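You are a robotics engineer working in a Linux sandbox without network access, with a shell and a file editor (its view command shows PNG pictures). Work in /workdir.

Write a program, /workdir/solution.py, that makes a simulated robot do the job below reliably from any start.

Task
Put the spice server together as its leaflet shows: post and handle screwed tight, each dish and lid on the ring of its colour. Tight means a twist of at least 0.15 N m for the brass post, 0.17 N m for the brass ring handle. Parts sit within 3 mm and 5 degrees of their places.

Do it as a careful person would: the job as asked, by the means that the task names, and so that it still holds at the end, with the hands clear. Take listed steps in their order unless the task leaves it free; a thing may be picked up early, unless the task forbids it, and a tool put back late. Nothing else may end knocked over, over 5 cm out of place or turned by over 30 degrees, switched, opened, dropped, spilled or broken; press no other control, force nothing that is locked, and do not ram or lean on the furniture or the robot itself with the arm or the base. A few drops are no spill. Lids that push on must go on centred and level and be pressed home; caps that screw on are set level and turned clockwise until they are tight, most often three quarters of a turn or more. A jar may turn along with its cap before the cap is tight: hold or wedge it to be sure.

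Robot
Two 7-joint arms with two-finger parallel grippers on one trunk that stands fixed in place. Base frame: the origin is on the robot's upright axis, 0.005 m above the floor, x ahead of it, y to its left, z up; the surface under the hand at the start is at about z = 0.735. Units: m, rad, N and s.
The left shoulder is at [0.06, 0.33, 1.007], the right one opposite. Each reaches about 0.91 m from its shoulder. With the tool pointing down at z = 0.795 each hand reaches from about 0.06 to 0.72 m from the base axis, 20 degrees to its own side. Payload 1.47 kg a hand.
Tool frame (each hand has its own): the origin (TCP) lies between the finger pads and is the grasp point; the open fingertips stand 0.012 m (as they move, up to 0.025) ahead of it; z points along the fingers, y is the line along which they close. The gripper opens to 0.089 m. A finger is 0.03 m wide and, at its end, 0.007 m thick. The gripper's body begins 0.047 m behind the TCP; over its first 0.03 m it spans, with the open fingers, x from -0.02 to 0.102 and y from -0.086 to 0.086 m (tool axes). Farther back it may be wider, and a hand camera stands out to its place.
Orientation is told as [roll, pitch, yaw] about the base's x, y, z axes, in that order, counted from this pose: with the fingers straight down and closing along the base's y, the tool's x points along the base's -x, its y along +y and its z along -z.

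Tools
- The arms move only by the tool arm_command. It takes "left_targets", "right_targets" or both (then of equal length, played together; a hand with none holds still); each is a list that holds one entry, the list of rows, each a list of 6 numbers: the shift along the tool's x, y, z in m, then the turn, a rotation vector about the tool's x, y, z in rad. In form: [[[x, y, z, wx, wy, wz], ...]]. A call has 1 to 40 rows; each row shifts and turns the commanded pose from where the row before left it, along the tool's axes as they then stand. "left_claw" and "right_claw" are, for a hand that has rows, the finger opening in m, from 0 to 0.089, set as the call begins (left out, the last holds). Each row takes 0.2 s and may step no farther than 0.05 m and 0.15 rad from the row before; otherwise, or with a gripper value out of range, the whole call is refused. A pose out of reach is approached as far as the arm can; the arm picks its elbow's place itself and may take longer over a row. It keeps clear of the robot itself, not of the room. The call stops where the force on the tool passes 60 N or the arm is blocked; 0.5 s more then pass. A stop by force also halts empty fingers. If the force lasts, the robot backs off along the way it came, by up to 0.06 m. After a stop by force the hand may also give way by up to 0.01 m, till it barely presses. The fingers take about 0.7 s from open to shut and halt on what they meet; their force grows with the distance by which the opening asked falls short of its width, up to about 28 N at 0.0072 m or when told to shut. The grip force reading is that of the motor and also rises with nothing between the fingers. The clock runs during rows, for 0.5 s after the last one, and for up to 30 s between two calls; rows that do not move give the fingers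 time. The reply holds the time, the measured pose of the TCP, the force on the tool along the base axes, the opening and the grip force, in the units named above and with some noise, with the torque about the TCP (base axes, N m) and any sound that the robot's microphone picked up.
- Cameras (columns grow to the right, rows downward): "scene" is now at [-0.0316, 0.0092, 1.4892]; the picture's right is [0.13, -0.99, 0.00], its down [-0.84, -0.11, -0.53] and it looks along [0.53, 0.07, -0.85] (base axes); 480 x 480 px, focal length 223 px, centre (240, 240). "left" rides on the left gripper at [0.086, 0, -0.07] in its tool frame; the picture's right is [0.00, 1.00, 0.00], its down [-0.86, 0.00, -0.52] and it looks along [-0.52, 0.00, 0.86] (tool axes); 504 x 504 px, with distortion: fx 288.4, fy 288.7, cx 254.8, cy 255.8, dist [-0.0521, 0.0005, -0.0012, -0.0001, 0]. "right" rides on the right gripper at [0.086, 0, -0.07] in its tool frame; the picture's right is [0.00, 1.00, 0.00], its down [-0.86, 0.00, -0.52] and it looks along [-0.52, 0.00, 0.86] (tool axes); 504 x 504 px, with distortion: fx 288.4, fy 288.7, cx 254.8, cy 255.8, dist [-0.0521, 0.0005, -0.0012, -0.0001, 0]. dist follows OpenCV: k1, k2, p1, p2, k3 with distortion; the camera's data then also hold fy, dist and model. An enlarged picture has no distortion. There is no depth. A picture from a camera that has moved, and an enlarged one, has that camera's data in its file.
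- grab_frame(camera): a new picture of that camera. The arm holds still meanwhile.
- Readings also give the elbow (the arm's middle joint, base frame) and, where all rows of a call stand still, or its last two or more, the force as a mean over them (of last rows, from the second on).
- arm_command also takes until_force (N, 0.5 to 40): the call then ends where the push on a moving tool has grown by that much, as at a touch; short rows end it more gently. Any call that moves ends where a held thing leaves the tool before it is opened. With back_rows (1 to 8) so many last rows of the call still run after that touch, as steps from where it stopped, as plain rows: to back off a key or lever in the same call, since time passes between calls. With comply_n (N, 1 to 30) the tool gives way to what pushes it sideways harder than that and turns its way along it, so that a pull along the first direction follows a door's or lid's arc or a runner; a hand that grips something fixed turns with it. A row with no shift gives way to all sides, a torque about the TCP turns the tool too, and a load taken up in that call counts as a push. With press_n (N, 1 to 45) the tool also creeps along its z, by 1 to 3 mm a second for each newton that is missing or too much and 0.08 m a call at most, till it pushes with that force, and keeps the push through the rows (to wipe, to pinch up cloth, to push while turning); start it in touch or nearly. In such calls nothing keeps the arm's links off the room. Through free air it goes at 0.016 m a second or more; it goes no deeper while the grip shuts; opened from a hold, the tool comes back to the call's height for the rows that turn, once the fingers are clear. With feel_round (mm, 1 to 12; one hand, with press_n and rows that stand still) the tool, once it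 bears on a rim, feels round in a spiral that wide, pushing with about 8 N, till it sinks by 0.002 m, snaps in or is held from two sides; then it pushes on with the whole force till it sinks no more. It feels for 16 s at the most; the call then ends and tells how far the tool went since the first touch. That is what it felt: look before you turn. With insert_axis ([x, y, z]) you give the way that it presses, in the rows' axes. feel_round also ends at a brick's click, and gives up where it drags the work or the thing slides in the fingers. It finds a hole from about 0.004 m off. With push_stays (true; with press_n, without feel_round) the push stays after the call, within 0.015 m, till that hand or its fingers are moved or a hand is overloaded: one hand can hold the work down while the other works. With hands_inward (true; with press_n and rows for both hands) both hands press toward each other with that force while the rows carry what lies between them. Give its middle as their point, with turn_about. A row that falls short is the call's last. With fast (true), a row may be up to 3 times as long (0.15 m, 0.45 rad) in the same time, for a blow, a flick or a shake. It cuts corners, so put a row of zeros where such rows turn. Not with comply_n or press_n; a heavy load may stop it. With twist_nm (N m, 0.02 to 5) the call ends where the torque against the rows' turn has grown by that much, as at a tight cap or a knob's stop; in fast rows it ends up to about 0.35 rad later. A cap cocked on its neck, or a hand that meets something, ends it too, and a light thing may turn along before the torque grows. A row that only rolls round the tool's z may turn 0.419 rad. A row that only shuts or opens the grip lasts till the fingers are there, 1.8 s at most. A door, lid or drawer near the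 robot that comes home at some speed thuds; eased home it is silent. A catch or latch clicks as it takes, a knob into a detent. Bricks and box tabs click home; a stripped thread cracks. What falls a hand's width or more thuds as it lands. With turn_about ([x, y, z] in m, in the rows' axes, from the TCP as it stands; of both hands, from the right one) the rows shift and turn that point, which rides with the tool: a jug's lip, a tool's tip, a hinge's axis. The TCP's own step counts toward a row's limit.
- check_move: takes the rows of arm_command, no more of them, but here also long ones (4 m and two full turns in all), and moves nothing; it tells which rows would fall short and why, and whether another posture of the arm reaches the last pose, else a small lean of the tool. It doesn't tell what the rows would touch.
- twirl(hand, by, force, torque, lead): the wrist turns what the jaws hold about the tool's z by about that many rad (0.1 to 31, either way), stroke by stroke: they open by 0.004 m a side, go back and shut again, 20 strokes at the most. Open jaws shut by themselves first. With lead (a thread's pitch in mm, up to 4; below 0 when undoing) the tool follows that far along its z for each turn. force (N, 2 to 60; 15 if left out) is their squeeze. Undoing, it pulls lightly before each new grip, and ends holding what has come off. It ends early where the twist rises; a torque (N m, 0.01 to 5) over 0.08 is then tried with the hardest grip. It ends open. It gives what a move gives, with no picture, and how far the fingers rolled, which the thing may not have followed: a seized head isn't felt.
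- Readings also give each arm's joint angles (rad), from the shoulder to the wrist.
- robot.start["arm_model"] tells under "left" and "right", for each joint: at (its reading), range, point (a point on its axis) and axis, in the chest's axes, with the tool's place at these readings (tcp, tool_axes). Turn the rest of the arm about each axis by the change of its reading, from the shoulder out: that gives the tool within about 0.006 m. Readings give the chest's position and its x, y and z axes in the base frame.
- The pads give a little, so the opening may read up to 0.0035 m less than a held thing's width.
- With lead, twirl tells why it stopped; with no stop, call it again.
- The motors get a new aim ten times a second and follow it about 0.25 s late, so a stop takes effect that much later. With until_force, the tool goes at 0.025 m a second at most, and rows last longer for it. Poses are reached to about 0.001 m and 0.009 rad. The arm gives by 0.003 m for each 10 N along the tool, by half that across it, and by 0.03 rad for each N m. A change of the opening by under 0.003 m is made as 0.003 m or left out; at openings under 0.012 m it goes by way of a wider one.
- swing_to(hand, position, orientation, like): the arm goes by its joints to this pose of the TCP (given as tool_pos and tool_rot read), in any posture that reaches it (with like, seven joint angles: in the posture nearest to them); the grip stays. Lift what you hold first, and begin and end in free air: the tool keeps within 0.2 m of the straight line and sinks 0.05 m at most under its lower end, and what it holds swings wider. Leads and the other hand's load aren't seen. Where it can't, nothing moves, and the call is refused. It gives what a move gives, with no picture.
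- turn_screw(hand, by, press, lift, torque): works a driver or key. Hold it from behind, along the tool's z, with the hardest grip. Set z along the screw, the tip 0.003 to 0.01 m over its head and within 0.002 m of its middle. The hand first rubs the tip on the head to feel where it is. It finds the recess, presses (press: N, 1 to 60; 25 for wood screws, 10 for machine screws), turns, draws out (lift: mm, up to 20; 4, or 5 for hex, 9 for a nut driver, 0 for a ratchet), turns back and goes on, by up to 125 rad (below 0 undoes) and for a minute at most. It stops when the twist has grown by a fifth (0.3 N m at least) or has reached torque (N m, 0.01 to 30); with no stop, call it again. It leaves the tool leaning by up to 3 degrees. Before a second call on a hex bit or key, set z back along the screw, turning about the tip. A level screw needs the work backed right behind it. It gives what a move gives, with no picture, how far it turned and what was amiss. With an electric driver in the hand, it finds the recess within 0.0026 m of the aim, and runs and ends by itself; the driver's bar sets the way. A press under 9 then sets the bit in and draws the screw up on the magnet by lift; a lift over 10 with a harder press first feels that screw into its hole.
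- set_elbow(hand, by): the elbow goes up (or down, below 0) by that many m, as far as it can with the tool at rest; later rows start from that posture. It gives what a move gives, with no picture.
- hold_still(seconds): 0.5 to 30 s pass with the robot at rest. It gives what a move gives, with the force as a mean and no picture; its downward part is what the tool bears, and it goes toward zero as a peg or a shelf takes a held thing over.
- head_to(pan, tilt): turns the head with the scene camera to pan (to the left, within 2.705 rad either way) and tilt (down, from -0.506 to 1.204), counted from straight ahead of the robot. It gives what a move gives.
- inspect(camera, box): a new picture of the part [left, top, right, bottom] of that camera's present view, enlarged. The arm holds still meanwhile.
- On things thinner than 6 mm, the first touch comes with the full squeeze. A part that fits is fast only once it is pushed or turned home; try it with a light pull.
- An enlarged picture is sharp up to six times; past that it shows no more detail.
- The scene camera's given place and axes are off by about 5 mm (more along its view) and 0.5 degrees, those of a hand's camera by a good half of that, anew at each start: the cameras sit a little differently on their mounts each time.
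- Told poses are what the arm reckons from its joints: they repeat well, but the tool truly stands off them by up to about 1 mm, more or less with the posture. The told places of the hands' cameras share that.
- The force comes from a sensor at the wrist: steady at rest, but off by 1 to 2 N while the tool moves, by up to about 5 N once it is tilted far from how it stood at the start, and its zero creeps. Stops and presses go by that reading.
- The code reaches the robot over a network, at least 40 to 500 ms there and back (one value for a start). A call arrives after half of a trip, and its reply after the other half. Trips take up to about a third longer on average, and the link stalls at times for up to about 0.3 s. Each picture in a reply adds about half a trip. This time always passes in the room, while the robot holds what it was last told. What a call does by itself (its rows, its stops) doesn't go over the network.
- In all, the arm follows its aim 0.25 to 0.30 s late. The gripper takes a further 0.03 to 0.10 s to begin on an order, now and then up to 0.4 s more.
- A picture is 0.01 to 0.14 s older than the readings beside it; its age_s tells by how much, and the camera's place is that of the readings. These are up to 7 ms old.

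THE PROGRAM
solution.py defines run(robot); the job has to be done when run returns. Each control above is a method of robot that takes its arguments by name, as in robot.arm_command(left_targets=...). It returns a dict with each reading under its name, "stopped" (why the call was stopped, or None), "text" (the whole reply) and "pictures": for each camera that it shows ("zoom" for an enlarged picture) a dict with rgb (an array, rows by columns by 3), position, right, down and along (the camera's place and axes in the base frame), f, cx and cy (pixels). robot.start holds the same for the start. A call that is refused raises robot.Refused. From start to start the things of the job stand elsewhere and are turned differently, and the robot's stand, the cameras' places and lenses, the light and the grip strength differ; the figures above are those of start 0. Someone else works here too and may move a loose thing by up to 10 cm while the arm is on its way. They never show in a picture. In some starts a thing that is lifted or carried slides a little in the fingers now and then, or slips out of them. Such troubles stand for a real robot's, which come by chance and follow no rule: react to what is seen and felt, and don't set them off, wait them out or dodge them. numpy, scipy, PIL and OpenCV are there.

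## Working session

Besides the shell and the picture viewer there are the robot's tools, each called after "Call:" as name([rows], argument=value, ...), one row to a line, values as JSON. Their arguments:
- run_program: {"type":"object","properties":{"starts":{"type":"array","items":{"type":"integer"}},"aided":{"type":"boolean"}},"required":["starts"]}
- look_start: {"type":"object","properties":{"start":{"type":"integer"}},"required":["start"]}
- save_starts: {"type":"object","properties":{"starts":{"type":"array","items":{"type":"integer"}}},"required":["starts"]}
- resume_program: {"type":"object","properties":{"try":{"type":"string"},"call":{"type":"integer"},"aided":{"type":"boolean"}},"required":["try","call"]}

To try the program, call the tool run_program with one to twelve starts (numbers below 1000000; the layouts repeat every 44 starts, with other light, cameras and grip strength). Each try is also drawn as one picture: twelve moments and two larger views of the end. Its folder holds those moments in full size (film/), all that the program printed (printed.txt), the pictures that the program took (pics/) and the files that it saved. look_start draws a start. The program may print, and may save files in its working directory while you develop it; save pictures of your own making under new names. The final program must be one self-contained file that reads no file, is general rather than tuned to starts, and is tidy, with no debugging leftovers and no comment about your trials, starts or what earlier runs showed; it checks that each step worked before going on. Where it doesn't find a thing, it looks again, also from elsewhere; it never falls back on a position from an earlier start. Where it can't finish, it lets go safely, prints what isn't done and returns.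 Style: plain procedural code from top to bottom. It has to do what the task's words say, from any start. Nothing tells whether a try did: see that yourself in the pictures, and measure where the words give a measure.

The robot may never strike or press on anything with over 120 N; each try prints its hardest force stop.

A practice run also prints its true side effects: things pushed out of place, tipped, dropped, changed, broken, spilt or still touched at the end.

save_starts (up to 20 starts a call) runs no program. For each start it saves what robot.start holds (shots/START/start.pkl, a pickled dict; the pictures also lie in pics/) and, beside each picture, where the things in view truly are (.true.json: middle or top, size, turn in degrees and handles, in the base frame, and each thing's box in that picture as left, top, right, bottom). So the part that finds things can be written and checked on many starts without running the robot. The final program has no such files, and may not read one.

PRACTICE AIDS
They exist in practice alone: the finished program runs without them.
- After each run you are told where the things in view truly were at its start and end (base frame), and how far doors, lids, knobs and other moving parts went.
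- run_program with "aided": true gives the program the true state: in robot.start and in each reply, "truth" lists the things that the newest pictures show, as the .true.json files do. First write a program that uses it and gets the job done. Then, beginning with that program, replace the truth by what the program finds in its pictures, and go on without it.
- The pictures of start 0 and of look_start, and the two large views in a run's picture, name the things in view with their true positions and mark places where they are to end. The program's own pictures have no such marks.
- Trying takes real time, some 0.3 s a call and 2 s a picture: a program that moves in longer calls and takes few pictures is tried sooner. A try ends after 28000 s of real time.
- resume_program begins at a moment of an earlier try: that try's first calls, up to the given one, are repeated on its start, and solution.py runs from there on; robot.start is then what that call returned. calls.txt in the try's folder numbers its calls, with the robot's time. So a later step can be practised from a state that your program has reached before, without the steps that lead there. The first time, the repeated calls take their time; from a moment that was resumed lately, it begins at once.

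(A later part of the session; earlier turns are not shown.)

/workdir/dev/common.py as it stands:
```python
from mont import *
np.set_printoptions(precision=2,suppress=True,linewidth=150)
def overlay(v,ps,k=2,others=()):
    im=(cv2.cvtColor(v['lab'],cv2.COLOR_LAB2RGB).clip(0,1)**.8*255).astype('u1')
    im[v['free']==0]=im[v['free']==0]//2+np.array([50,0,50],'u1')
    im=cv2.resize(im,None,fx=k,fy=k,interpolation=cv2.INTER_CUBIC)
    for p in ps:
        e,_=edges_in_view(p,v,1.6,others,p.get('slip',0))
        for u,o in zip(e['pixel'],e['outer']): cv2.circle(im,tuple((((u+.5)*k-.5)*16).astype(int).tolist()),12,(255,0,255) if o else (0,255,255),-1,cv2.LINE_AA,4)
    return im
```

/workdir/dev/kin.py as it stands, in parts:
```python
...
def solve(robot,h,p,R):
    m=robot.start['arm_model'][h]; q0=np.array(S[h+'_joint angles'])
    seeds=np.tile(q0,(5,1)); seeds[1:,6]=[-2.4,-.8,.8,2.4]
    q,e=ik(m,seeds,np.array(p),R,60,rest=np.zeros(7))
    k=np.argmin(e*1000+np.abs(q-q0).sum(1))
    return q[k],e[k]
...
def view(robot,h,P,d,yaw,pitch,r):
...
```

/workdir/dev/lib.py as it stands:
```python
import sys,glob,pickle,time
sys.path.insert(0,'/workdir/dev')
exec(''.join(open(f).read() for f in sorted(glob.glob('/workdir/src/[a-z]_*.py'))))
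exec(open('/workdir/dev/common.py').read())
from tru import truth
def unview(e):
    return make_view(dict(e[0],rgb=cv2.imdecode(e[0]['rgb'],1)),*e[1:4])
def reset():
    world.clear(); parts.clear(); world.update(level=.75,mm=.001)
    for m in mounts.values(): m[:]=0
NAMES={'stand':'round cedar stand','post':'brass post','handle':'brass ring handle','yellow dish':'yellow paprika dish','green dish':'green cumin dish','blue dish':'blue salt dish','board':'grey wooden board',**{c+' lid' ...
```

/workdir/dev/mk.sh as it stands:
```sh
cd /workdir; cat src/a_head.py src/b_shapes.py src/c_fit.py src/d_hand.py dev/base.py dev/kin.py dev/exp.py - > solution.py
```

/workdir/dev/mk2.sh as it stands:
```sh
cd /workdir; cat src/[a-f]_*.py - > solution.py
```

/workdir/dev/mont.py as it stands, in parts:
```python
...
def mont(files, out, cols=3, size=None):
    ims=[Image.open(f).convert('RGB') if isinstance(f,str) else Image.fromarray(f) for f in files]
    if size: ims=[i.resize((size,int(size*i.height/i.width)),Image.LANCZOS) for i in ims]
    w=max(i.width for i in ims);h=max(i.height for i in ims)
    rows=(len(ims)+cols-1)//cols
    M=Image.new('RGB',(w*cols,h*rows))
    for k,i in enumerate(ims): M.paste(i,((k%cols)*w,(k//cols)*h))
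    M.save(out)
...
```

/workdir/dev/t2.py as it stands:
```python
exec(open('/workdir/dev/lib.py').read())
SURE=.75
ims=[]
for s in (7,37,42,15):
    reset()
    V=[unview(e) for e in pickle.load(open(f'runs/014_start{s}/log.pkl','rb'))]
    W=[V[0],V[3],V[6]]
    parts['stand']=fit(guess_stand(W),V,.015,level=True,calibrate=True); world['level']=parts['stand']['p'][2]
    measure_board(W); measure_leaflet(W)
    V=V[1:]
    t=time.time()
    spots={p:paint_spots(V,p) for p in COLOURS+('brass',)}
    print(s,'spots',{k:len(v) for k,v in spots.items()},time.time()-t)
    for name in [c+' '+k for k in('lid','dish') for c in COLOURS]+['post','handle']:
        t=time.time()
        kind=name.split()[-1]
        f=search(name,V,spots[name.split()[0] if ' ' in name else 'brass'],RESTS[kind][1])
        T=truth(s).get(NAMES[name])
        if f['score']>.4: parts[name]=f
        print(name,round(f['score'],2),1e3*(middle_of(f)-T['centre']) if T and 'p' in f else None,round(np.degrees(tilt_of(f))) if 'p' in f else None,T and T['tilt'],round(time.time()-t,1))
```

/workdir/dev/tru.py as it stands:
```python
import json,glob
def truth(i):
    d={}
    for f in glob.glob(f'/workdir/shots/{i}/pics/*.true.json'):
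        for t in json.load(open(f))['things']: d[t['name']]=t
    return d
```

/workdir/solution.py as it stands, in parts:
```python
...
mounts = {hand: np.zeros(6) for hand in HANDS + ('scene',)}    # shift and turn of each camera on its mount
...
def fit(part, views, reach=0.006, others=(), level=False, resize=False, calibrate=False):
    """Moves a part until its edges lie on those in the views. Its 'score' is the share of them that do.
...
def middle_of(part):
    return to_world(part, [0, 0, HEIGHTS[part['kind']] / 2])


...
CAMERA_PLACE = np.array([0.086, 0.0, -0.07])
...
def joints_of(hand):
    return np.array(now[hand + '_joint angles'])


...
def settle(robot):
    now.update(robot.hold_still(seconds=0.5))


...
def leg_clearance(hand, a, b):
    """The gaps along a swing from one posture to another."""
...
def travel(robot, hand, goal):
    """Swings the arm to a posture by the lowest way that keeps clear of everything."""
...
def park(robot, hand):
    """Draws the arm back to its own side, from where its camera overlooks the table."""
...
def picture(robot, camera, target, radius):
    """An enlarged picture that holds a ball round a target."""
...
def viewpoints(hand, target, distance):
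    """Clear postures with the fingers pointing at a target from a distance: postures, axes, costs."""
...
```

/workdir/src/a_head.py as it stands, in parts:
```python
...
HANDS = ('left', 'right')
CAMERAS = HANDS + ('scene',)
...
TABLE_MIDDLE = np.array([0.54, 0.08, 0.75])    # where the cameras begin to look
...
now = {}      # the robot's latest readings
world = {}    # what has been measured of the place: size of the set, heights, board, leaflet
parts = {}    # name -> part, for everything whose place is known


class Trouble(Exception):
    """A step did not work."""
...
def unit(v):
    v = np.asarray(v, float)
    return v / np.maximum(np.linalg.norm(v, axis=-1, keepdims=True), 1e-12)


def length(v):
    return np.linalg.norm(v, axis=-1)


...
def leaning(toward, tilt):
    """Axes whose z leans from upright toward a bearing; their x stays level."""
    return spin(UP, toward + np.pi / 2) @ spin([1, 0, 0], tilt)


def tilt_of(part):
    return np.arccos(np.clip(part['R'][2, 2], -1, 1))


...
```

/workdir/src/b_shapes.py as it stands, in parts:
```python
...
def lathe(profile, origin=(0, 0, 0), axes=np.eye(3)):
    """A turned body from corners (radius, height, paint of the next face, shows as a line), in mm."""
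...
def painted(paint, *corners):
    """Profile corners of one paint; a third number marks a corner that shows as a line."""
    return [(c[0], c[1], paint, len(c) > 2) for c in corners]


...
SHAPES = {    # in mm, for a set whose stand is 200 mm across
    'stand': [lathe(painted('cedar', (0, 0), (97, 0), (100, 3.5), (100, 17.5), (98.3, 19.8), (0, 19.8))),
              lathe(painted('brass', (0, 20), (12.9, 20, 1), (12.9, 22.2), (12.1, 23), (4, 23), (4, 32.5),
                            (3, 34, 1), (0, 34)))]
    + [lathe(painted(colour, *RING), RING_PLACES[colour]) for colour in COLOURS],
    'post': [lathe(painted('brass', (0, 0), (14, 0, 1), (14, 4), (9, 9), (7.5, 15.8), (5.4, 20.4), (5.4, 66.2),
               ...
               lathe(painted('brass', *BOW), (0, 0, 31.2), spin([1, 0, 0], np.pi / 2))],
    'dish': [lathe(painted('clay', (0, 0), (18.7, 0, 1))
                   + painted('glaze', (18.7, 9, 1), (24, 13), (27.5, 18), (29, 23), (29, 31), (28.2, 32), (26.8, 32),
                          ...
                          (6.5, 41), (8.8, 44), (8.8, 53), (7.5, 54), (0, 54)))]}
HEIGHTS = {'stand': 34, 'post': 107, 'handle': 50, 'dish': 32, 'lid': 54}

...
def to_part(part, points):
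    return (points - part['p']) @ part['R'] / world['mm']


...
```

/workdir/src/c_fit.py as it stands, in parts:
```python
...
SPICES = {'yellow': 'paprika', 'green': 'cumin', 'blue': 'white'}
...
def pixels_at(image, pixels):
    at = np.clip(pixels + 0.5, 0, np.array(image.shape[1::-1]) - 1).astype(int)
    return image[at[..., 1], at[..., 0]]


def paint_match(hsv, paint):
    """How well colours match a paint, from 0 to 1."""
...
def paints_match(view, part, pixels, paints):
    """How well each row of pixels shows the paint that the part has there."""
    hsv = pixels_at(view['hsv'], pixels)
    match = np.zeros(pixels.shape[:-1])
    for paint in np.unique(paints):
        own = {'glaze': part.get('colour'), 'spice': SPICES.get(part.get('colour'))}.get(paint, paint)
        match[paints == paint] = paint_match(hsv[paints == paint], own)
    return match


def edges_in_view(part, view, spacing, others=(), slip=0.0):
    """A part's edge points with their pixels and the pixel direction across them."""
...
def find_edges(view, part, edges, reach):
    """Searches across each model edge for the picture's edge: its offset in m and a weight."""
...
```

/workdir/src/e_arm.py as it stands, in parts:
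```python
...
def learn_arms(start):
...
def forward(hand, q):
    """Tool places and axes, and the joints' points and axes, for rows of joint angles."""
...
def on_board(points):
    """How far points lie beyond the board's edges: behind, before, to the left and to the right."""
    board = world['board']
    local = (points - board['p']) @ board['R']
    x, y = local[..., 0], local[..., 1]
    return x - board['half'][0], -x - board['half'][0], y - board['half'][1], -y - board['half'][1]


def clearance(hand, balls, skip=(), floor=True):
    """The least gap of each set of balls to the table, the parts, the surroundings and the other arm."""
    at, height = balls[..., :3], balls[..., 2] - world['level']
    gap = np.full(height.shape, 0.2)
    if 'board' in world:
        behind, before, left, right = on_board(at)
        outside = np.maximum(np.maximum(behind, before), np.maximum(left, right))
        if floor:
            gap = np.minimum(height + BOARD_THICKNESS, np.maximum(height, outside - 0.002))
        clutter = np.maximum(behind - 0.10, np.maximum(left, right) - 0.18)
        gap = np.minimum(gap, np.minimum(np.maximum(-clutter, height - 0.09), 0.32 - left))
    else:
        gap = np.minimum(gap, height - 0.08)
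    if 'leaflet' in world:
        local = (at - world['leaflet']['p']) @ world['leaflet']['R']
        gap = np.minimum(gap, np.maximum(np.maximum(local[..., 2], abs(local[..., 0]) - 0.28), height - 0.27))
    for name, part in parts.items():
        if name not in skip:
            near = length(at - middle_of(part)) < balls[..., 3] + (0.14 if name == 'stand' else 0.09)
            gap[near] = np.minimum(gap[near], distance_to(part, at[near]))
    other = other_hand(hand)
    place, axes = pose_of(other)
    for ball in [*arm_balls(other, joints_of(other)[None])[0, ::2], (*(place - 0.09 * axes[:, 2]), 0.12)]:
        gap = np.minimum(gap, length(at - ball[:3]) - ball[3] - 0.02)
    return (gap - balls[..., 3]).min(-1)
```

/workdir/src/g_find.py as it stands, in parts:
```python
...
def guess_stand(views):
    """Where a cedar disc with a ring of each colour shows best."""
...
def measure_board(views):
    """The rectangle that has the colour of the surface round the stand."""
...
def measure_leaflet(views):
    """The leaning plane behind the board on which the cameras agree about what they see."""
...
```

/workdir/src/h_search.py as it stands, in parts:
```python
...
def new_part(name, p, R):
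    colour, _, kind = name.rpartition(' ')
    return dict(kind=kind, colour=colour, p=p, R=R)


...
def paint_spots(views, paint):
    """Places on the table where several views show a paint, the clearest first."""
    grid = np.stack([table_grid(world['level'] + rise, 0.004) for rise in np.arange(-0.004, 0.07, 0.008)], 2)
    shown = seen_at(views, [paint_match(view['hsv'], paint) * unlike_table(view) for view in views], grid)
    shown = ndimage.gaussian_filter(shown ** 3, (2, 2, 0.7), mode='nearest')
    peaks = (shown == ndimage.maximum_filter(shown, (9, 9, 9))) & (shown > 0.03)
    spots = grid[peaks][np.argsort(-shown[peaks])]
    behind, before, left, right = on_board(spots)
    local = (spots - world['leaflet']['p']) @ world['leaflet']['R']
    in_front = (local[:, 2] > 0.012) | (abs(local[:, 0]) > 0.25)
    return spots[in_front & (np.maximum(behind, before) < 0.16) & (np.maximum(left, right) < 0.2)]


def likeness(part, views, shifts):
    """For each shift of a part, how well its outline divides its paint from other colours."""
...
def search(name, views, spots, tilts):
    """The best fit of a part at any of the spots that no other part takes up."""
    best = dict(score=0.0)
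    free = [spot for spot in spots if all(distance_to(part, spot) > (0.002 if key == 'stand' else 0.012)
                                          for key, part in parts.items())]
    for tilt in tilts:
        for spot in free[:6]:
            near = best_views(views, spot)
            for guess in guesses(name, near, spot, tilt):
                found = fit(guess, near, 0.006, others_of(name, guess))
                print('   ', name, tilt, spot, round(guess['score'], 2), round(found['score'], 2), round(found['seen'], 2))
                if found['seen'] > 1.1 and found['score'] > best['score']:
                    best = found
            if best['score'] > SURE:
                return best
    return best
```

```bash
cd /workdir && cat > src/i_look.py <<'E'
# ---------------------------------------------------------------- looking

def locate_stand(views, reach, calibrate=False):
    """Fits the stand where it was, else where it shows best; what is built on it goes along."""
    riders = [parts[name] for name in mounted]
    found = dict(score=0.0)
    if 'stand' in parts:
        found = fit(parts['stand'], views, reach, riders, True, calibrate)
    if found['score'] < 0.5:
        move_stand(guess_stand(views))
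        found = fit(parts['stand'], views, 0.015, [parts[name] for name in mounted], True, calibrate)
    if found['score'] < 0.35:
        raise Trouble('the stand is not to be seen')
    move_stand(found)
    if calibrate:
        world['level'] = found['p'][2]


def move_stand(stand):
    for name in mounted:
        turn = stand['R'] @ parts['stand']['R'].T
        parts[name].update(p=stand['p'] + turn @ (parts[name]['p'] - parts['stand']['p']), R=turn @ parts[name]['R'])
    parts['stand'] = stand


def close_views(robot, hand):
    """Pictures of the stand from two directions, each also with the hand rolled half round."""
    views, before = [], np.zeros(3)
    target = middle_of(parts['stand'])
    for distance in (0.23, 0.13):
        q, R, cost = viewpoints(hand, target, distance)
        rolled = q.copy()
        rolled[:, 6] -= np.pi * np.sign(q[:, 6])
        order = np.argsort(cost + 3 * R[:, :, 2] @ before + 0.5 * abs(abs(q[:, 6]) - np.pi / 2))
        for k in order:
            if abs(rolled[k, 6]) < 2.7 and leg_clearance(hand, q[k], rolled[k]).min() > 0.025:
                for posture in sorted((q[k], rolled[k]), key=lambda posture: abs(posture - joints_of(hand))[6]):
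                    travel(robot, hand, posture)
                    settle(robot)
                    views.append(picture(robot, hand, target, 0.135))
                before = R[k, :, 2]
                break
    return views


def get_bearings(robot):
    """Finds the stand, and measures on it the set's size and how the cameras sit on their mounts."""
    for hand in HANDS:
        park(robot, hand)
    settle(robot)
    wide = [picture(robot, camera, TABLE_MIDDLE + [0.07, 0, 0], 0.4) for camera in CAMERAS]
    locate_stand(wide, 0.015, calibrate=True)
    measure_board(wide)
    measure_leaflet(wide)
    views = list(wide)
    for hand in HANDS:
        views += close_views(robot, hand)
        park(robot, hand)
    locate_stand(views, 0.012, calibrate=True)
    measure_board(wide)
    measure_leaflet(wide)


E
python3 - <<'E'
p='/workdir/src/a_head.py'; s=open(p).read()
s=s.replace("parts = {}    # name -> part, for everything whose place is known\n","parts = {}    # name -> part, for everything whose place is known\nmounted = []  # names of the parts that sit in their places on the stand\n")
open(p,'w').write(s)
p='/workdir/src/e_arm.py'; s=open(p).read()
s=s.replace("""    else:
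        gap = np.minimum(gap, height - 0.08)
""","""    if not world['surveyed']:
        gap = np.minimum(gap, height - 0.07)
""")
open(p,'w').write(s)
E
sed -i 's/world.update(level=.75,mm=.001)/world.update(level=.75,mm=.001,surveyed=False); mounted.clear()/' dev/lib.py
cat > dev/logging.py <<'E'
import pickle
LOG=[]
_mv=make_view
def make_view(picture,camera,tool=None,width=None):
    LOG.append((dict(picture,rgb=cv2.imencode('.png',picture['rgb'])[1]),camera,tool,width)); v=_mv(picture,camera,tool,width); v['id']=len(LOG)-1; return v
E
mv dev/logging.py dev/logpics.py
echo 'cd /workdir; cat src/[a-z]_*.py dev/logpics.py - > solution.py' > dev/mk2.sh
sh dev/mk2.sh <<'E'
def run(robot):
    now.update(robot.start); learn_arms(robot.start)
    world.update(level=.75,mm=.001,surveyed=False)
    T={t['name']:t for t in robot.start['truth']}
    try:
        get_bearings(robot)
        print('stand',middle_of(parts['stand'])-T['round cedar stand']['centre'],world['mm'],T['round cedar stand']['size'],parts['stand']['score'],now['time_s'])
        print({k:np.round(v*1e3,1) for k,v in mounts.items()})
        for hand,name,col,kind in (('left','green cumin dish','green','dish'),('right','small green cone lid','green','lid')):
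            c=np.array(T[name]['centre']); seen=[]
            for i in range(6):
                q,R,cost=viewpoints(hand,c,.17)
                p=forward(hand,q)[0]; d=unit(p+R@CAMERA_PLACE-c)
                k=np.argmin(.2*cost+1.0*d[:,2]*(1 if i!=3 else -1)+(3*np.max(d@np.array(seen).T,1) if seen else 0))
                seen.append(d[k]); travel(robot,hand,q[k]); settle(robot); picture(robot,hand,c,.045)
            park(robot,hand)
    finally:
        pickle.dump(LOG,open('log.pkl','wb'))
E
cat dev/meas4.py | head -70
```

```text
__name__='x'
exec(open('meas3.py').read())
def refine(groups,names,fixed={}):
    # joint step over the corners and one shift per view
    idx={};n=0
    for nm in dict.fromkeys(names):
        if nm: idx[nm]=n; n+=2*len(PROF[nm])
    A=[];b=[];W=[];nv=sum(len(g[1]) for g in groups);k=0
    for gi,(part,views) in enumerate(groups):
        for v,sl in zip(views,part['slips']):
            e,_=edges_in_view(part,v,.8,(),sl); off,w=find_edges(v,part,e,.0012)
            L=to_part(part,e['at']); g=e['gradient']@part['R']
            row=np.zeros((len(L),n+3*nv+3*len(groups)+4)); best=np.full(len(L),.05)
            for body,nm in zip(SHAPES[part['kind']],names):
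                l=(L-body['origin'])@body['axes']; rz=np.c_[np.hypot(l[:,0],l[:,1]),l[:,2]]; gl=g@body['axes']
                grz=np.c_[(gl[:,:2]*l[:,:2]).sum(1)/rz[:,0].clip(1e-6),gl[:,2]]
                for i,(a,c) in enumerate(zip(body['corners'],body['corners'][1:])):
                    t=np.clip((rz-a)@(c-a)/((c-a)@(c-a)),0,1); d=length(rz-a-t[:,None]*(c-a)); m=d<best; best[m]=-1
                    if nm:
                        j=idx[nm]+2*i; row[m,j:j+2]=grz[m]*(1-t[m,None]); row[m,j+2:j+4]=grz[m]*t[m,None]
                        if nm=='ring': row[m,-1]=g[m]@unit(body['origin'])
                    else:
                        row[m,-4]=g[m,2]; row[m,-3]=grz[m,0]; row[m,-2]=(grz[m]*unit(rz[m]-[G['tR'],0])).sum(1)
            row[:,n+3*k:n+3*k+3]=g; k+=1; row[:,n+3*nv+3*gi:n+3*nv+3*gi+3]=g
            A.append(row);b.append(off/world['mm']);W.append(w)
    A,b,W=map(np.concatenate,(A,b,W)); st=np.r_[np.full(n,1.),np.full(3*nv,10.),np.full(3*len(groups),.1),[1.]*4]
    for nm,l in fixed.items():
        for i,c in l: st[idx[nm]+2*i+c]=1e9
    x=np.zeros(A.shape[1])
    for i in range(5):
        t=W/(1+((b-A@x)/.5)**2)**2; x=np.linalg.solve((A.T*t)@A+np.diag(st),(A.T*t)@b)
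    for nm,j in idx.items():
        P=[[a+x[j+2*i]*(a>0),z+x[j+2*i+1],c,d] for i,(a,z,c,d) in enumerate(PROF[nm])]; P[0][1]=P[1][1]; P[-1][1]=P[-2][1]; PROF[nm]=P
    for kk,d in zip(['tz','tR','tr','ringR'],x[-4:]): G[kk]+=d
    build()
def show(*ns):
    for n in ns: print(n,[(round(float(a),1),round(float(b),1)) for a,b,_,_ in PROF[n]])
y=on_level(V[0],[231*504/330,118*504/330],.78); c=np.array([.506,.144,.7545])
st=dict(kind='stand',p=c,R=spin(UP,bearing(y-c)))
st=fit(st,V[:7],(10,6,4,3,2,2,1.4),level=True,resize=True,calibrate=True)
for it in range(5):
    refine([(st,V[:7])],['disc','stud','ring','ring','ring'],dict(disc=[(3,0)],ring=[(1,1)]))
    st=fit(st,V[:7],(2,1.4,1),level=True,resize=True,calibrate=True)
print(st['p']*1e3,st['score'],world['mm'],mounts['left']*1e3,np.abs(st['slips']).max()*1e3); show('disc','stud','ring')
ims=[]
a=np.array([600,45.4,765.7])*1e-3;b=np.array([531.7,-29.3,767.8])*1e-3
po=dict(kind='post',p=a,R=leaning(bearing(b-a),1.59))
ha=dict(kind='handle',p=np.array([.3119,.055,.766]),R=leaning(bearing([-34,-29.6]),1.83))
di=dict(kind='dish',colour='yellow',p=np.array([.32,.241,.7545]),R=np.eye(3))
d2=dict(kind='dish',colour='blue',p=np.array([.3,.391,.743]),R=np.eye(3))
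li=dict(kind='lid',colour='green',p=np.array([.504,-.107,.7545]),R=np.eye(3))
def other(kind,col,p,v):
    e=v['told']; return dict(kind=kind,colour=col,p=e+(np.array(p)-e)*world['mm']/.001075,R=np.eye(3))
li=fit(li,V[22:26],level=True,calibrate=True)
for gs,names,fx in [([(po,V[8:12])],['post'],dict(post=[(1,1)])),([(ha,V[12:16])],['collar',None],dict(collar=[(3,1)])),
   ([(di,V[19:22]),(d2,V[16:19]),(other('dish','yellow',[.373,.148,.746],V[32]),[V[32]])],['dish'],dict(dish=[(7,1)])),
   ([(li,V[22:26]),(other('lid','green',[.447,-.18,.746],V[31]),[V[31]])],['lid'],dict(lid=[(10,1)]))]:
    for it in range(8):
        gs=[(fit(p,v,(6,4,3,2,1.4,1,1) if it==0 else (1.4,1),level=p['kind'] in('dish','lid'),calibrate=p['kind']=='lid' and len(v)>1 and False),v) for p,v in gs]
        if it<7: refine(gs,names,fx)
    show(names[0]); print([(middle_of(p)*1e3,np.degrees(tilt_of(p)),p['score']) for p,v in gs])
    ims+=[overlay(gs[0][1][-1],[dict(gs[0][0],slip=gs[0][0]['slips'][-1])],1),overlay(gs[-1][1][0],[dict(gs[-1][0],slip=gs[-1][0]['slips'][0])],1)]
print(G)
mont(ims,'m.png',4)
```

Call:
run_program(starts=[7,42], aided=true)

```text
start 7: the program ran to its end; ended at 123 s after 72 calls; force stops 0; side effects: none; picture: runs/015_start7/film.png
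truly, at the start (base frame, m): round cedar stand middle [0.606, 0.078, 0.777], turned 41.0 degrees; blue salt dish middle [0.518, 0.332, 0.776], turned -63.0 degrees; small blue cone lid middle [0.712, -0.145, 0.787], turned 16.0 degrees; green cumin dish middle [0.696, 0.285, 0.771], turned -78.0 degrees; small green cone lid middle [0.556, -0.171, 0.787], turned 14.0 degrees; yellow paprika dish middle [0.384, 0.266, 0.776], turned -20.0 degrees; small yellow cone lid middle [0.449, -0.076, 0.787], turned -155.0 degrees; brass post middle [0.459, -0.151, 0.773], turned -92.0 degrees; brass ring handle middle [0.367, 0.16, 0.765], turned -53.0 degrees; grey wooden board middle [0.544, 0.084, 0.754], turned -78.0 degrees
truly, at the end (base frame, m): round cedar stand middle [0.606, 0.078, 0.777], turned 41.0 degrees; blue salt dish middle [0.518, 0.332, 0.776], turned -63.0 degrees; small blue cone lid middle [0.712, -0.145, 0.787], turned 16.0 degrees; green cumin dish middle [0.696, 0.285, 0.771], turned -78.0 degrees; small green cone lid middle [0.556, -0.171, 0.787], turned 14.0 degrees; yellow paprika dish middle [0.384, 0.266, 0.776], turned -20.0 degrees; small yellow cone lid middle [0.449, -0.076, 0.787], turned -155.0 degrees; brass post middle [0.459, -0.151, 0.773], turned -92.0 degrees; brass ring handle middle [0.367, 0.16, 0.765], turned -53.0 degrees
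stand [-8.83878115e-05 -1.49439233e-04 -1.21800005e-04] 0.0009922591209263652 [0.199, 0.199, 0.034] 0.8180756140744744 59.7
{'left': array([ 1. , -0.2,  4.2, -0.1,  2.7, -0.7]), 'right': array([ 0.7,  1.6, -1.6, -4.3, -0.9,  1.3]), 'scene': array([-0.1, -1.3, -3.1,  6.8, -0.1,  0.4])}

start 42: the program ran to its end; ended at 130 s after 76 calls; force stops 0; side effects: none; picture: runs/015_start42/film.png
truly, at the start (base frame, m): round cedar stand middle [0.478, 0.15, 0.76], turned -81.0 degrees; blue salt dish middle [0.445, 0.427, 0.747], turned -80.0 degrees; small blue cone lid middle [0.566, -0.112, 0.758], turned 74.0 degrees; green cumin dish middle [0.546, 0.359, 0.759], turned -5.0 degrees; small green cone lid middle [0.429, -0.025, 0.77], turned -38.0 degrees; yellow paprika dish middle [0.418, 0.323, 0.759], turned 34.0 degrees; small yellow cone lid middle [0.335, -0.117, 0.758], turned 99.0 degrees; brass post middle [0.241, 0.31, 0.749], turned 115.0 degrees; brass ring handle middle [0.312, 0.028, 0.751], turned 136.0 degrees; grey wooden board middle [0.412, 0.163, 0.737], turned -91.0 degrees; red napkin middle [0.677, -0.152, 0.755], its own corners [[0.721, -0.058, 0.732], [0.653, -0.123, 0.731], [0.666, -0.265, 0.731], [0.73, -0.11, 0.731]], 17% lying open; crank knob middle [0.555, -0.331, 0.748], turned -88.0 degrees; spice server leaflet middle [0.732, 0.192, 0.863], turned -84.0 degrees; hopper cover middle [0.66, -0.323, 0.74], turned -88.0 degrees; mill drawer middle [0.56, -0.425, 0.747], turned -88.0 degrees
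truly, at the end (base frame, m): round cedar stand middle [0.478, 0.15, 0.76], turned -81.0 degrees; blue salt dish middle [0.445, 0.427, 0.747], turned -80.0 degrees; small blue cone lid middle [0.566, -0.112, 0.758], turned 74.0 degrees; green cumin dish middle [0.546, 0.359, 0.759], turned -5.0 degrees; small green cone lid middle [0.429, -0.025, 0.77], turned -38.0 degrees; yellow paprika dish middle [0.418, 0.323, 0.759], turned 34.0 degrees; small yellow cone lid middle [0.335, -0.117, 0.758], turned 99.0 degrees; brass post middle [0.241, 0.31, 0.749], turned 115.0 degrees; brass ring handle middle [0.312, 0.028, 0.751], turned 136.0 degrees; grey wooden board middle [0.412, 0.163, 0.737], turned -91.0 degrees; crank knob middle [0.555, -0.331, 0.748], turned -88.0 degrees
stand [-0.00017688 -0.00052995  0.0007724 ] 0.0010207434761665072 [0.205, 0.205, 0.035] 0.8316388341673981 59.3
{'left': array([ 0.7, -2.1,  4.7,  1.6,  4.6, -2.8]), 'right': array([-0.6,  1.7,  2. , -1.4, -7.4,  0.4]), 'scene': array([ 0.3, -1. , -0.7,  3.5,  1.3, -0.5])}
```

```bash
cd /workdir && cat > dev/t3.py <<'E'
exec(open('/workdir/dev/lib.py').read())
ims=[]
for s in (7,42):
    reset()
    V=[unview(e) for e in pickle.load(open(f'runs/015_start{s}/log.pkl','rb'))]
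    locate_stand(V[:3],.015,True); locate_stand(V[:11],.012,True)
    T=truth(s)
    for name,vs in (('green dish',V[11:17]),('green lid',V[17:23])):
        t=T[NAMES[name]]
        best=None
        for tw in ([0] if t['tilt']==0 else np.arange(12)*np.pi/6):
            p=new_part(name,np.zeros(3),leaning(tw,np.radians(t['tilt']))); p['p']=t['centre']-middle_of(p)
            f=fit(p,vs,.005)
            if best is None or f['score']>best['score']: best=f
        f=best
        print(s,name,f['score'],1e3*(middle_of(f)-t['centre']),np.degrees(tilt_of(f)))
        ims+=[overlay(v,[f],1) for v in (vs[0],vs[1],vs[2])]
mont(ims,'/tmp/m.png',3,420)
E
python3 dev/t3.py
```

```text
7 green dish 0.7788949834074305 [ 0.77 -0.12 -0.99] 63.81120969631093
7 green lid 0.6938878721243326 [ 0.38 -1.23 -0.19] 0.2405314122793076
42 green dish 0.753375099327588 [ 0.89 -0.74 -0.29] 0.36566353196567264
42 green lid 0.7332536535939164 [-0.37  0.41  0.95] 0.31391942593095357
```

View /tmp/m.png

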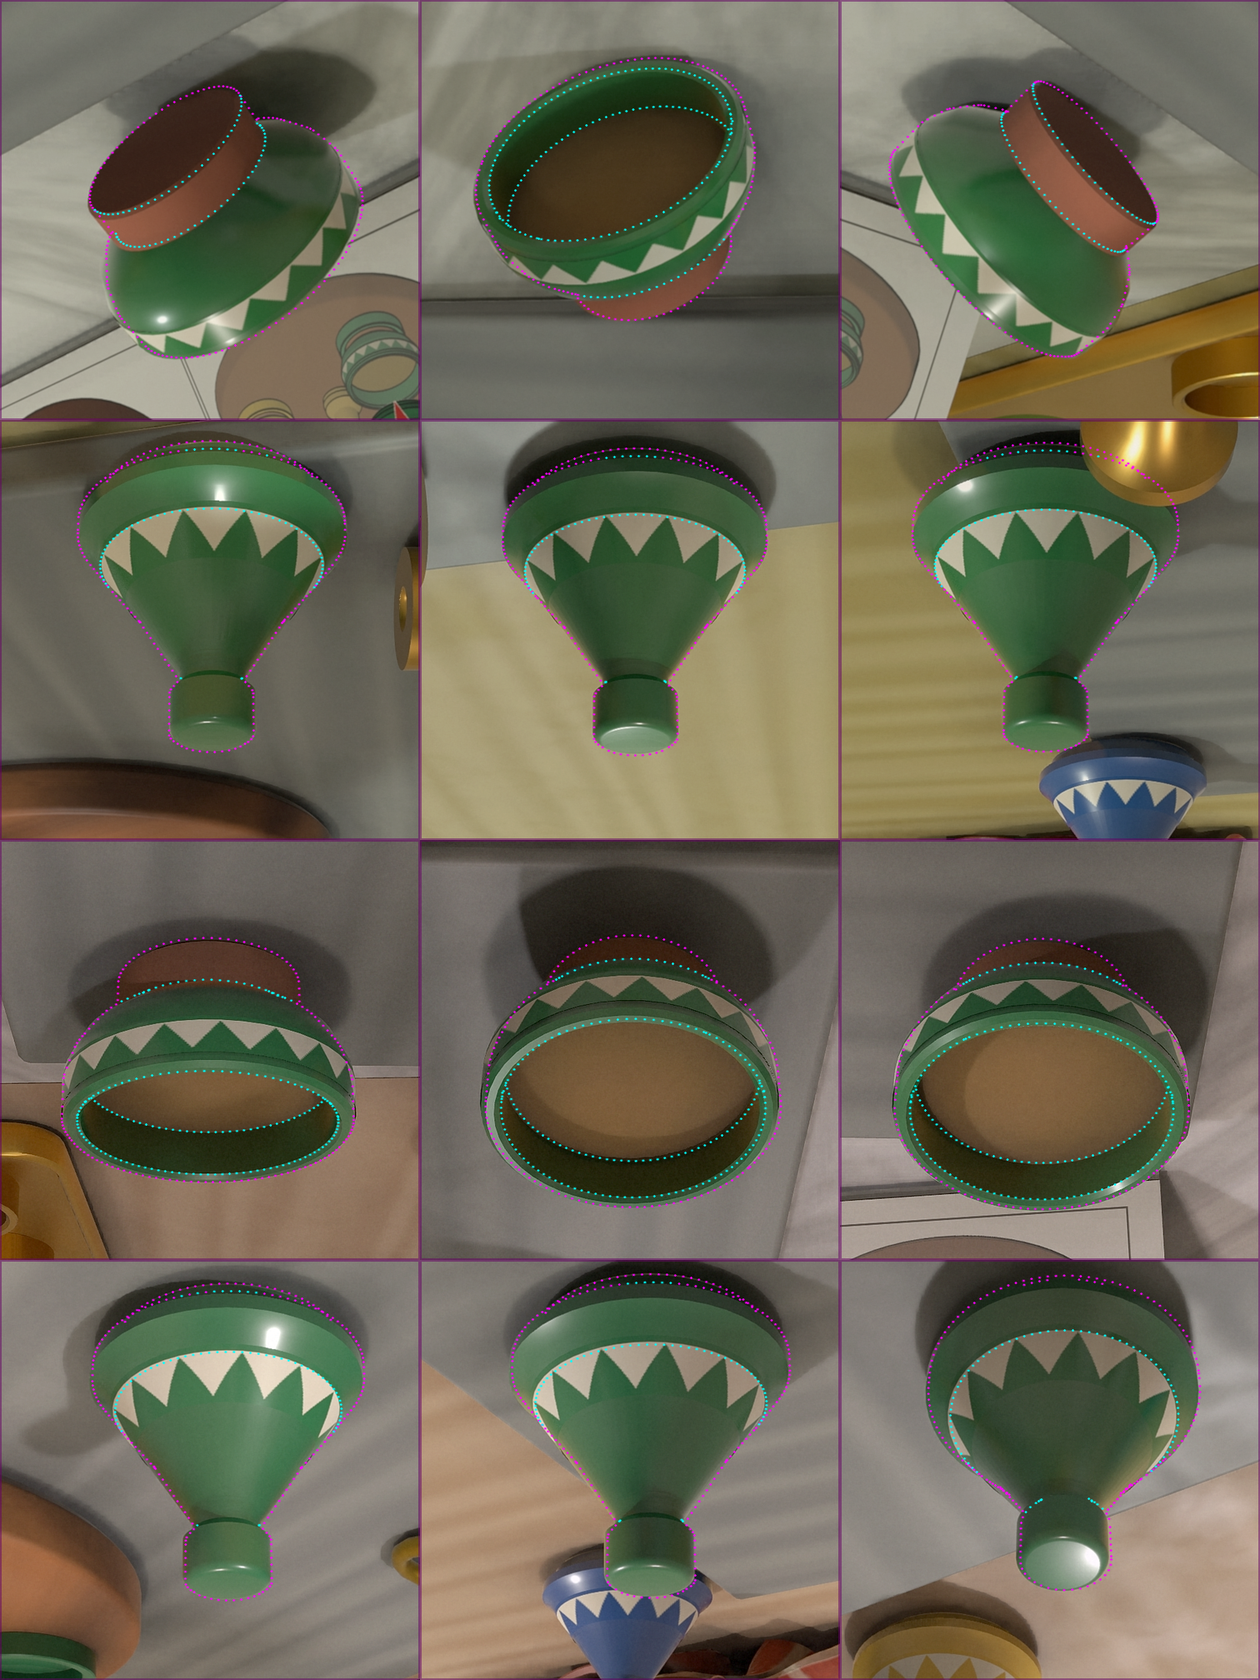

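```bash
cd /workdir && cat > dev/meas5.py <<'E'
exec(open('/workdir/dev/lib.py').read())
PROF={'dish':painted('clay',(0,0),(18,0),(18.7,.7,1))+painted('glaze',(18.7,9,1),(24,13),(27.5,18),(29,21.5,1),(29,28),(29,31),(28.2,32),(26.8,32),(26,31,1))+painted('spice',(25.8,21,1),(0,21)),
 'lid':painted('glaze',(0,0),(24,0),(25,5),(28.5,5.5),(28.5,8.5,1),(24,15,1),(16.5,24.5),(11,33),(6.5,41),(8.6,44),(8.6,53),(7.5,54),(0,54))}
def build():
    for k in PROF: SHAPES[k]=[lathe(PROF[k])]
def refine(groups,nm,fixed):
    n=2*len(PROF[nm]);A=[];b=[];W=[];nv=sum(len(g['v']) for g in groups);k=0
    for gi,g_ in enumerate(groups):
        use(g_); part=g_['p']
        for v,sl in zip(g_['v'],part['slips']):
            e,_=edges_in_view(part,v,.8,(),sl); off,w=find_edges(v,part,e,.0012)
            l=to_part(part,e['at']); g=e['gradient']@part['R']
            row=np.zeros((len(l),n+3*nv+3*len(groups))); best=np.full(len(l),.05)
            body=SHAPES[nm][0]; rz=np.c_[np.hypot(l[:,0],l[:,1]),l[:,2]]
            grz=np.c_[(g[:,:2]*l[:,:2]).sum(1)/rz[:,0].clip(1e-6),g[:,2]]
            for i,(a,c) in enumerate(zip(body['corners'],body['corners'][1:])):
                t=np.clip((rz-a)@(c-a)/((c-a)@(c-a)),0,1); d=length(rz-a-t[:,None]*(c-a)); m=d<best; best[m]=-1
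                j=2*i; row[m,j:j+2]=grz[m]*(1-t[m,None]); row[m,j+2:j+4]=grz[m]*t[m,None]
            row[:,n+3*k:n+3*k+3]=g; k+=1; row[:,n+3*nv+3*gi:n+3*nv+3*gi+3]=g
            A.append(row);b.append(off/world['mm']);W.append(w)
    A,b,W=map(np.concatenate,(A,b,W)); st=np.r_[np.full(n,3.),np.full(3*nv,30.),np.full(3*len(groups),.1)]
    for i,c in fixed: st[2*i+c]=1e9
    x=np.zeros(A.shape[1])
    for i in range(5):
        t=W/(1+((b-A@x)/.4)**2)**2; x=np.linalg.solve((A.T*t)@A+np.diag(st),(A.T*t)@b)
    P=[[a+x[2*i]*(a>0),z+x[2*i+1],c,d] for i,(a,z,c,d) in enumerate(PROF[nm])]; P[0][1]=P[1][1]; P[-1][1]=P[-2][1]; PROF[nm]=P
    build()
def use(g):
    world['mm']=g['mm']
    for k in mounts: mounts[k][:]=g['m'][k]
build()
GS={'dish':[],'lid':[]}
for s in (7,42):
    reset()
    V=[unview(e) for e in pickle.load(open(f'runs/015_start{s}/log.pkl','rb'))]
    locate_stand(V[:3],.015,True); locate_stand(V[:11],.012,True)
    for name,vs in (('green dish',V[11:17]),('green lid',V[17:23])):
        t=truth(s)[NAMES[name]]; fs=[]
        for tw in ([0] if t['tilt']==0 else np.arange(12)*np.pi/6):
            p=new_part(name,np.zeros(3),leaning(tw,np.radians(t['tilt']))); p['p']=t['centre']-middle_of(p); fs.append(fit(p,vs,.005))
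        GS[name[6:]].append(dict(p=max(fs,key=lambda f:f['score']),v=vs,mm=world['mm'],m={k:v.copy() for k,v in mounts.items()},t=t,level=world['level']))
ims=[]
for nm,fx in (('dish',[(9,1)]),('lid',[(11,1)])):
    for it in range(10):
        refine(GS[nm],nm,fx)
        for g in GS[nm]: use(g); g['p']=fit(g['p'],g['v'],.0015)
    print(nm,[(round(float(a),1),round(float(b),1)) for a,b,_,_ in PROF[nm]])
    for g in GS[nm]:
        use(g); f=g['p']; print(f['score'],1e3*(middle_of(f)-g['t']['centre']),1e3*(f['p'][2]-g['level']),np.degrees(tilt_of(f)),abs(f['slips']).max()*1e3)
        print('  single',[np.round(1e3*((fit(f,[v],.003)['p']-f['p'])@unit(f['p']-v['told'])),1) for v in g['v']])
        ims.append(overlay(g['v'][0],[dict(f,slip=f['slips'][0])],2)[20:950,100:950])
mont(ims,'/tmp/m.png',2,640)
E
python3 dev/meas5.py
```

```text
dish [(0.0, 0.0), (17.9, 0.0), (19.0, 0.9), (19.0, 9.6), (25.2, 14.2), (27.4, 18.0), (29.3, 23.3), (27.1, 28.0), (29.0, 30.8), (28.1, 32.0), (26.3, 32.0), (25.5, 31.0), (25.5, 21.2), (0.0, 21.2)]
0.7970357982530922 [ 0.44 -0.25 -0.59] 3.3634352941310786 63.68795832392463 0.4215299667338714
  single [np.float64(0.0), np.float64(0.7), np.float64(0.3), np.float64(0.3), np.float64(0.5), np.float64(0.0)]
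0.7886885978604788 [ 0.61 -0.71  0.11] -0.6493778153673357 0.20565739431048846 0.42081214836941017
  single [np.float64(0.6), np.float64(-0.4), np.float64(-0.3), np.float64(2.8), np.float64(0.2), np.float64(-0.6)]
lid [(0.0, 1.5), (25.6, 1.5), (25.0, 5.0), (27.7, 4.8), (29.1, 9.1), (24.1, 15.2), (17.1, 25.0), (11.4, 33.3), (6.1, 41.3), (8.8, 44.1), (8.9, 52.9), (8.1, 54.0), (0.0, 54.0)]
0.7640391590129699 [ 0.36 -1.2  -0.69] -0.49117223909411756 0.10728830042859402 0.28321704720047536
  single [np.float64(-1.0), np.float64(0.1), np.float64(0.1), np.float64(0.1), np.float64(0.0), np.float64(-1.0)]
0.7420288383884045 [-0.41  0.42  0.37] -0.6160099540684083 0.02482924655037892 0.46255254273192137
  single [np.float64(0.1), np.float64(-0.4), np.float64(-0.4), np.float64(0.0), np.float64(0.2), np.float64(-0.5)]
```

View /tmp/m.png

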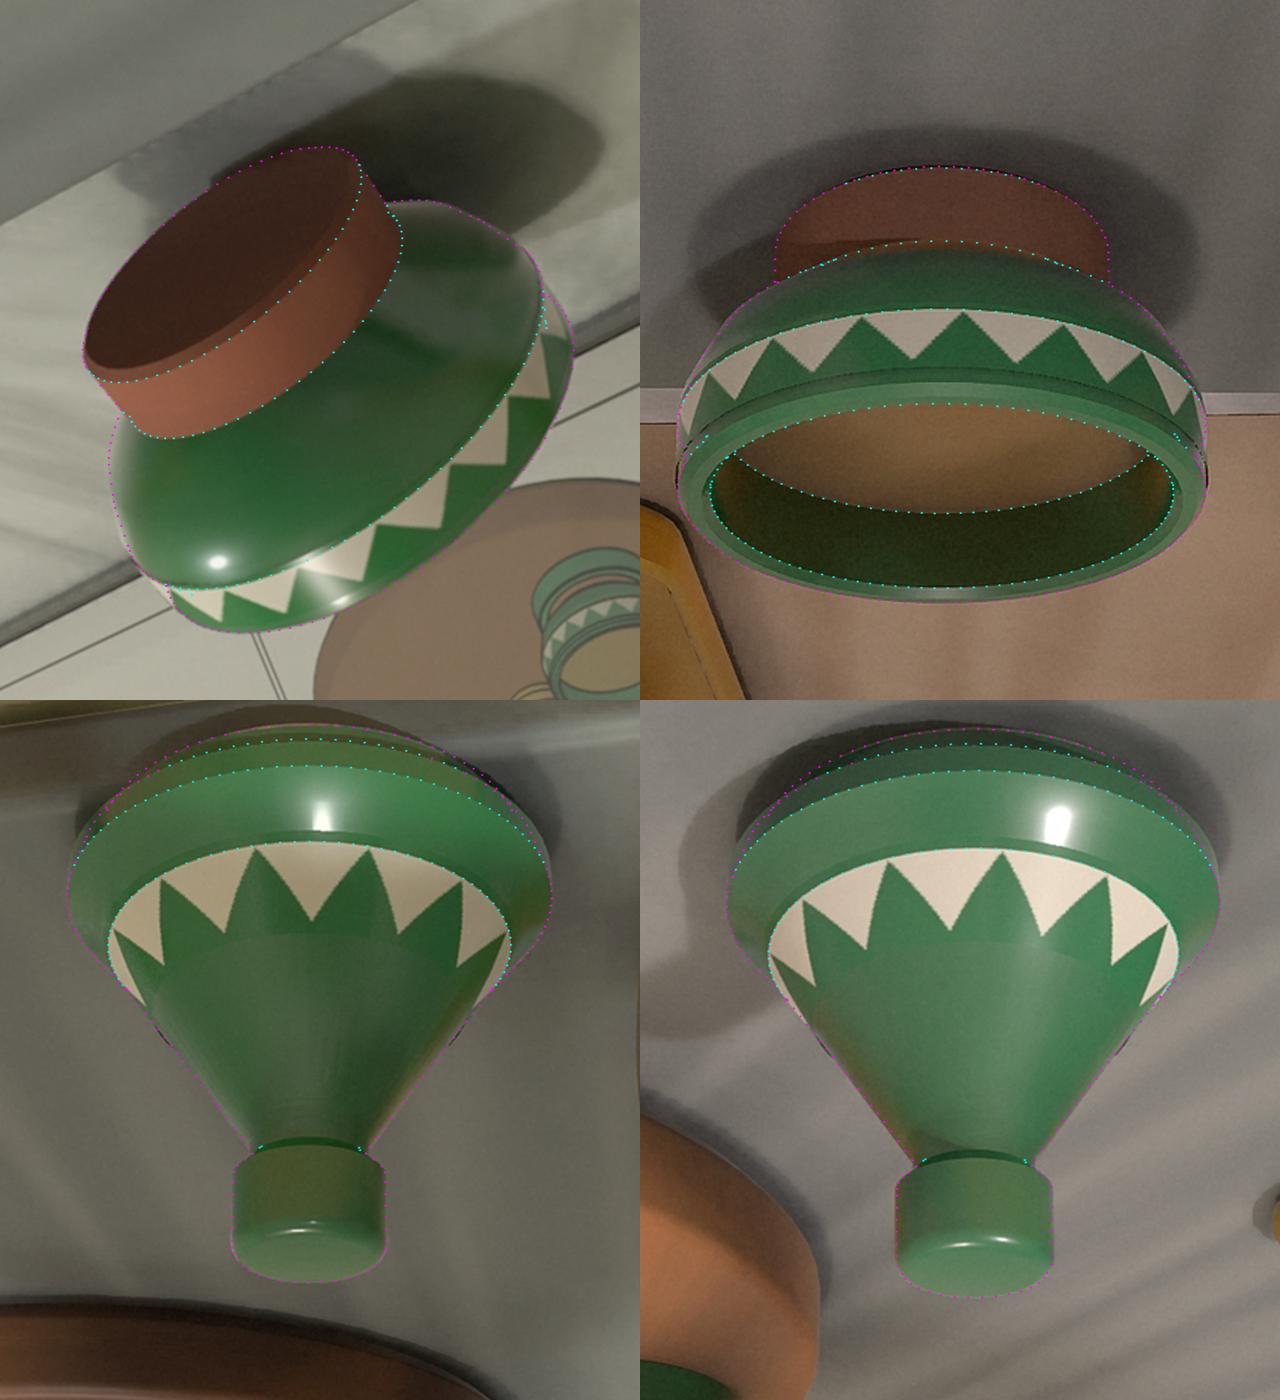

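```bash
cd /workdir && python3 - <<'E'
p='src/b_shapes.py'; s=open(p).read()
a=s.index("    'dish': [lathe"); b=s.index("HEIGHTS =")
s=s[:a]+"""    'dish': [lathe(painted('clay', (0, 0), (18, 0), (19, 0.9, 1)) + painted('glaze', (19, 9.6, 1), (25.3, 14.2))
                   + painted('band', (29.1, 23.2, 1)) + painted('glaze', (28.9, 30.8), (28, 32), (26.3, 32), (25.5, 31, 1))
                   + painted('spice', (25.5, 21.2, 1), (0, 21.2)))],
    'lid': [lathe(painted('glaze', (0, 0), (24.3, 0), (25, 4.6), (27.9, 4.6), (29.1, 8.7, 1))
                  + painted('band', (24.1, 14.8, 1))
                  + painted('glaze', (17.1, 24.6), (6.1, 40.7), (8.8, 43.7), (8.8, 52.6), (8, 53.6), (0, 53.6)))]}
"""+s[b:]
open(p,'w').write(s)
p='src/c_fit.py'; s=open(p).read()
s=s.replace("""        own = {'glaze': part.get('colour'), 'spice': SPICES.get(part.get('colour'))}.get(paint, paint)
        match[paints == paint] = paint_match(hsv[paints == paint], own)
""","""        own = {'glaze': [colour], 'band': [colour, 'white'], 'spice': [SPICES.get(colour)]}.get(paint, [paint])
        match[paints == paint] = np.max([share * paint_match(hsv[paints == paint], one)
                                         for share, one in zip((1, 0.5), own)], 0)
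""").replace("""    hsv = pixels_at(view['hsv'], pixels)
    match =""","""    hsv, colour = pixels_at(view['hsv'], pixels), part.get('colour')
    match =""")
open(p,'w').write(s)
p='src/h_search.py'; s=open(p).read()
s=s.replace("""    shown = ndimage.gaussian_filter(shown ** 3, (2, 2, 0.7), mode='nearest')
    peaks = (shown == ndimage.maximum_filter(shown, (9, 9, 9))) & (shown > 0.03)
    spots = grid[peaks][np.argsort(-shown[peaks])]
    behind, before, left, right = on_board(spots)
    local = (spots - world['leaflet']['p']) @ world['leaflet']['R']
    in_front = (local[:, 2] > 0.012) | (abs(local[:, 0]) > 0.25)
    return spots[in_front & (np.maximum(behind, before) < 0.16) & (np.maximum(left, right) < 0.2)]
""","""    shown = ndimage.gaussian_filter(shown ** 3, (2, 2, 0.7), mode='nearest')
    peaks = (shown == ndimage.maximum_filter(shown, (11, 11, 11))) & (shown > 0.03)
    around = ndimage.uniform_filter(shown, (30, 30, 1))
    spots = grid[peaks]
    outside = np.max(on_board(spots), 0)
    merit = shown[peaks] / (0.1 + around[peaks]) / (1 + (np.maximum(outside, 0) / 0.06) ** 2)
    local = (spots - world['leaflet']['p']) @ world['leaflet']['R']
    open_table = ((local[:, 2] > 0.012) | (abs(local[:, 0]) > 0.25)) & (outside < 0.2)
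    return spots[open_table][np.argsort(-merit[open_table])]
""")
s=s.replace("""                print('   ', name, tilt, spot, round(guess['score'], 2), round(found['score'], 2), round(found['seen'], 2))
""","""                found['like'] = likeness(found, near, np.zeros((1, 3)))[0]
                print('   ', name, tilt, spot, round(guess['score'], 2), round(found['score'], 2), round(found['like'], 2), round(found['seen'], 2))
                found['score'] = np.sqrt(found['score'] * found['like'])
""")
open(p,'w').write(s)
E
sed -i "s/print(name,round(f\['score'\],2),/print(name,round(f['score'],2),round(f.get('like',0),2),/; s/SURE=.75/SURE=.65/" dev/t2.py
python3 dev/t2.py > /tmp/o.txt; grep -v '^   ' /tmp/o.txt; grep -c '^   ' /tmp/o.txt
```

```text
7 spots {'yellow': 29, 'green': 7, 'blue': 8, 'brass': 28} 0.8928637504577637
yellow lid 0.82 0.77 [-1.16 -1.69 -0.15] 0 0 0.6
green lid 0.6 0.58 [-1.28 -1.2  -0.59] 0 0 5.6
blue lid 0.61 0.59 [-196.03  474.16   21.13] 3 0 8.9
yellow dish 0.67 0.58 [-1.28 -0.9  -0.12] 0 0 1.1
green dish 0.67 0.56 [-1.16 -1.96 -1.67] 63 64 2.6
blue dish 0.4 0.33 [ 192.83 -478.79    4.31] 174 0 4.7
post 0.91 0.91 [-0.55 -1.01 -0.94] 91 91 7.9
handle 0.81 0.88 [-1.34 -1.35 -1.1 ] 112 114 1.0
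37 spots {'yellow': 35, 'green': 13, 'blue': 7, 'brass': 31} 0.8551290035247803
yellow lid 0.68 0.59 [1.65 0.89 1.81] 20 19 0.3
green lid 0.68 0.73 [2.21 1.38 1.6 ] 1 0 0.2
blue lid 0.65 0.56 [3.   1.16 1.74] 19 19 0.2
yellow dish 0.59 0.51 [0.17 1.39 4.11] 0 0 17.0
green dish 0.67 0.65 [1.29 2.27 3.72] 0 0 0.2
blue dish 0.61 0.55 [3.14 3.86 2.94] 1 0 6.2
post 0.84 0.82 [0.55 2.61 2.23] 91 91 5.7
handle 0.87 0.92 [1.52 1.   1.37] 104 104 1.2
42 spots {'yellow': 28, 'green': 4, 'blue': 2, 'brass': 31} 0.8122010231018066
yellow lid 0.42 0.41 [185.27 205.88  25.03] 20 0 10.2
green lid 0.62 0.55 [-3.76 -1.03  3.46] 0 0 5.1
blue lid 0.5 0.39 [-4.04 -0.34  2.83] 1 0 5.3
yellow dish 0.61 0.63 [ -84.6  -440.88   -7.44] 170 0 10.6
green dish 0.54 0.44 [-5.02 -2.36  4.3 ] 0 0 4.7
blue dish 0.31 0.28 [  47.27 -218.17   10.29] 11 0 5.1
post 0.76 0.67 [-3.05 -1.09  1.83] 99 99 4.3
handle 0.9 0.96 [-3.88 -2.16  2.81] 105 104 1.1
15 spots {'yellow': 14, 'green': 10, 'blue': 5, 'brass': 12} 0.8312249183654785
yellow lid 0.82 0.83 [-1.21 -0.99  1.65] 1 0 0.2
green lid 0.79 0.74 [-0.45 -0.    1.2 ] 0 0 0.6
blue lid 0.7 0.71 [-243.04  345.25   24.84] 3 0 3.2
yellow dish 0.34 0.29 [-128.67 -269.06   24.04] 20 0 19.9
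green dish 0.68 0.58 [-0.12 -2.    1.58] 29 30 0.5
blue dish 0.41 0.32 [ 241.25 -350.03    6.8 ] 175 0 4.8
post 0.89 0.89 [-0.67 -0.11 -0.37] 84 84 2.6
handle 0.65 0.68 [-0.7  -1.14  0.46] 102 104 3.5
275
```

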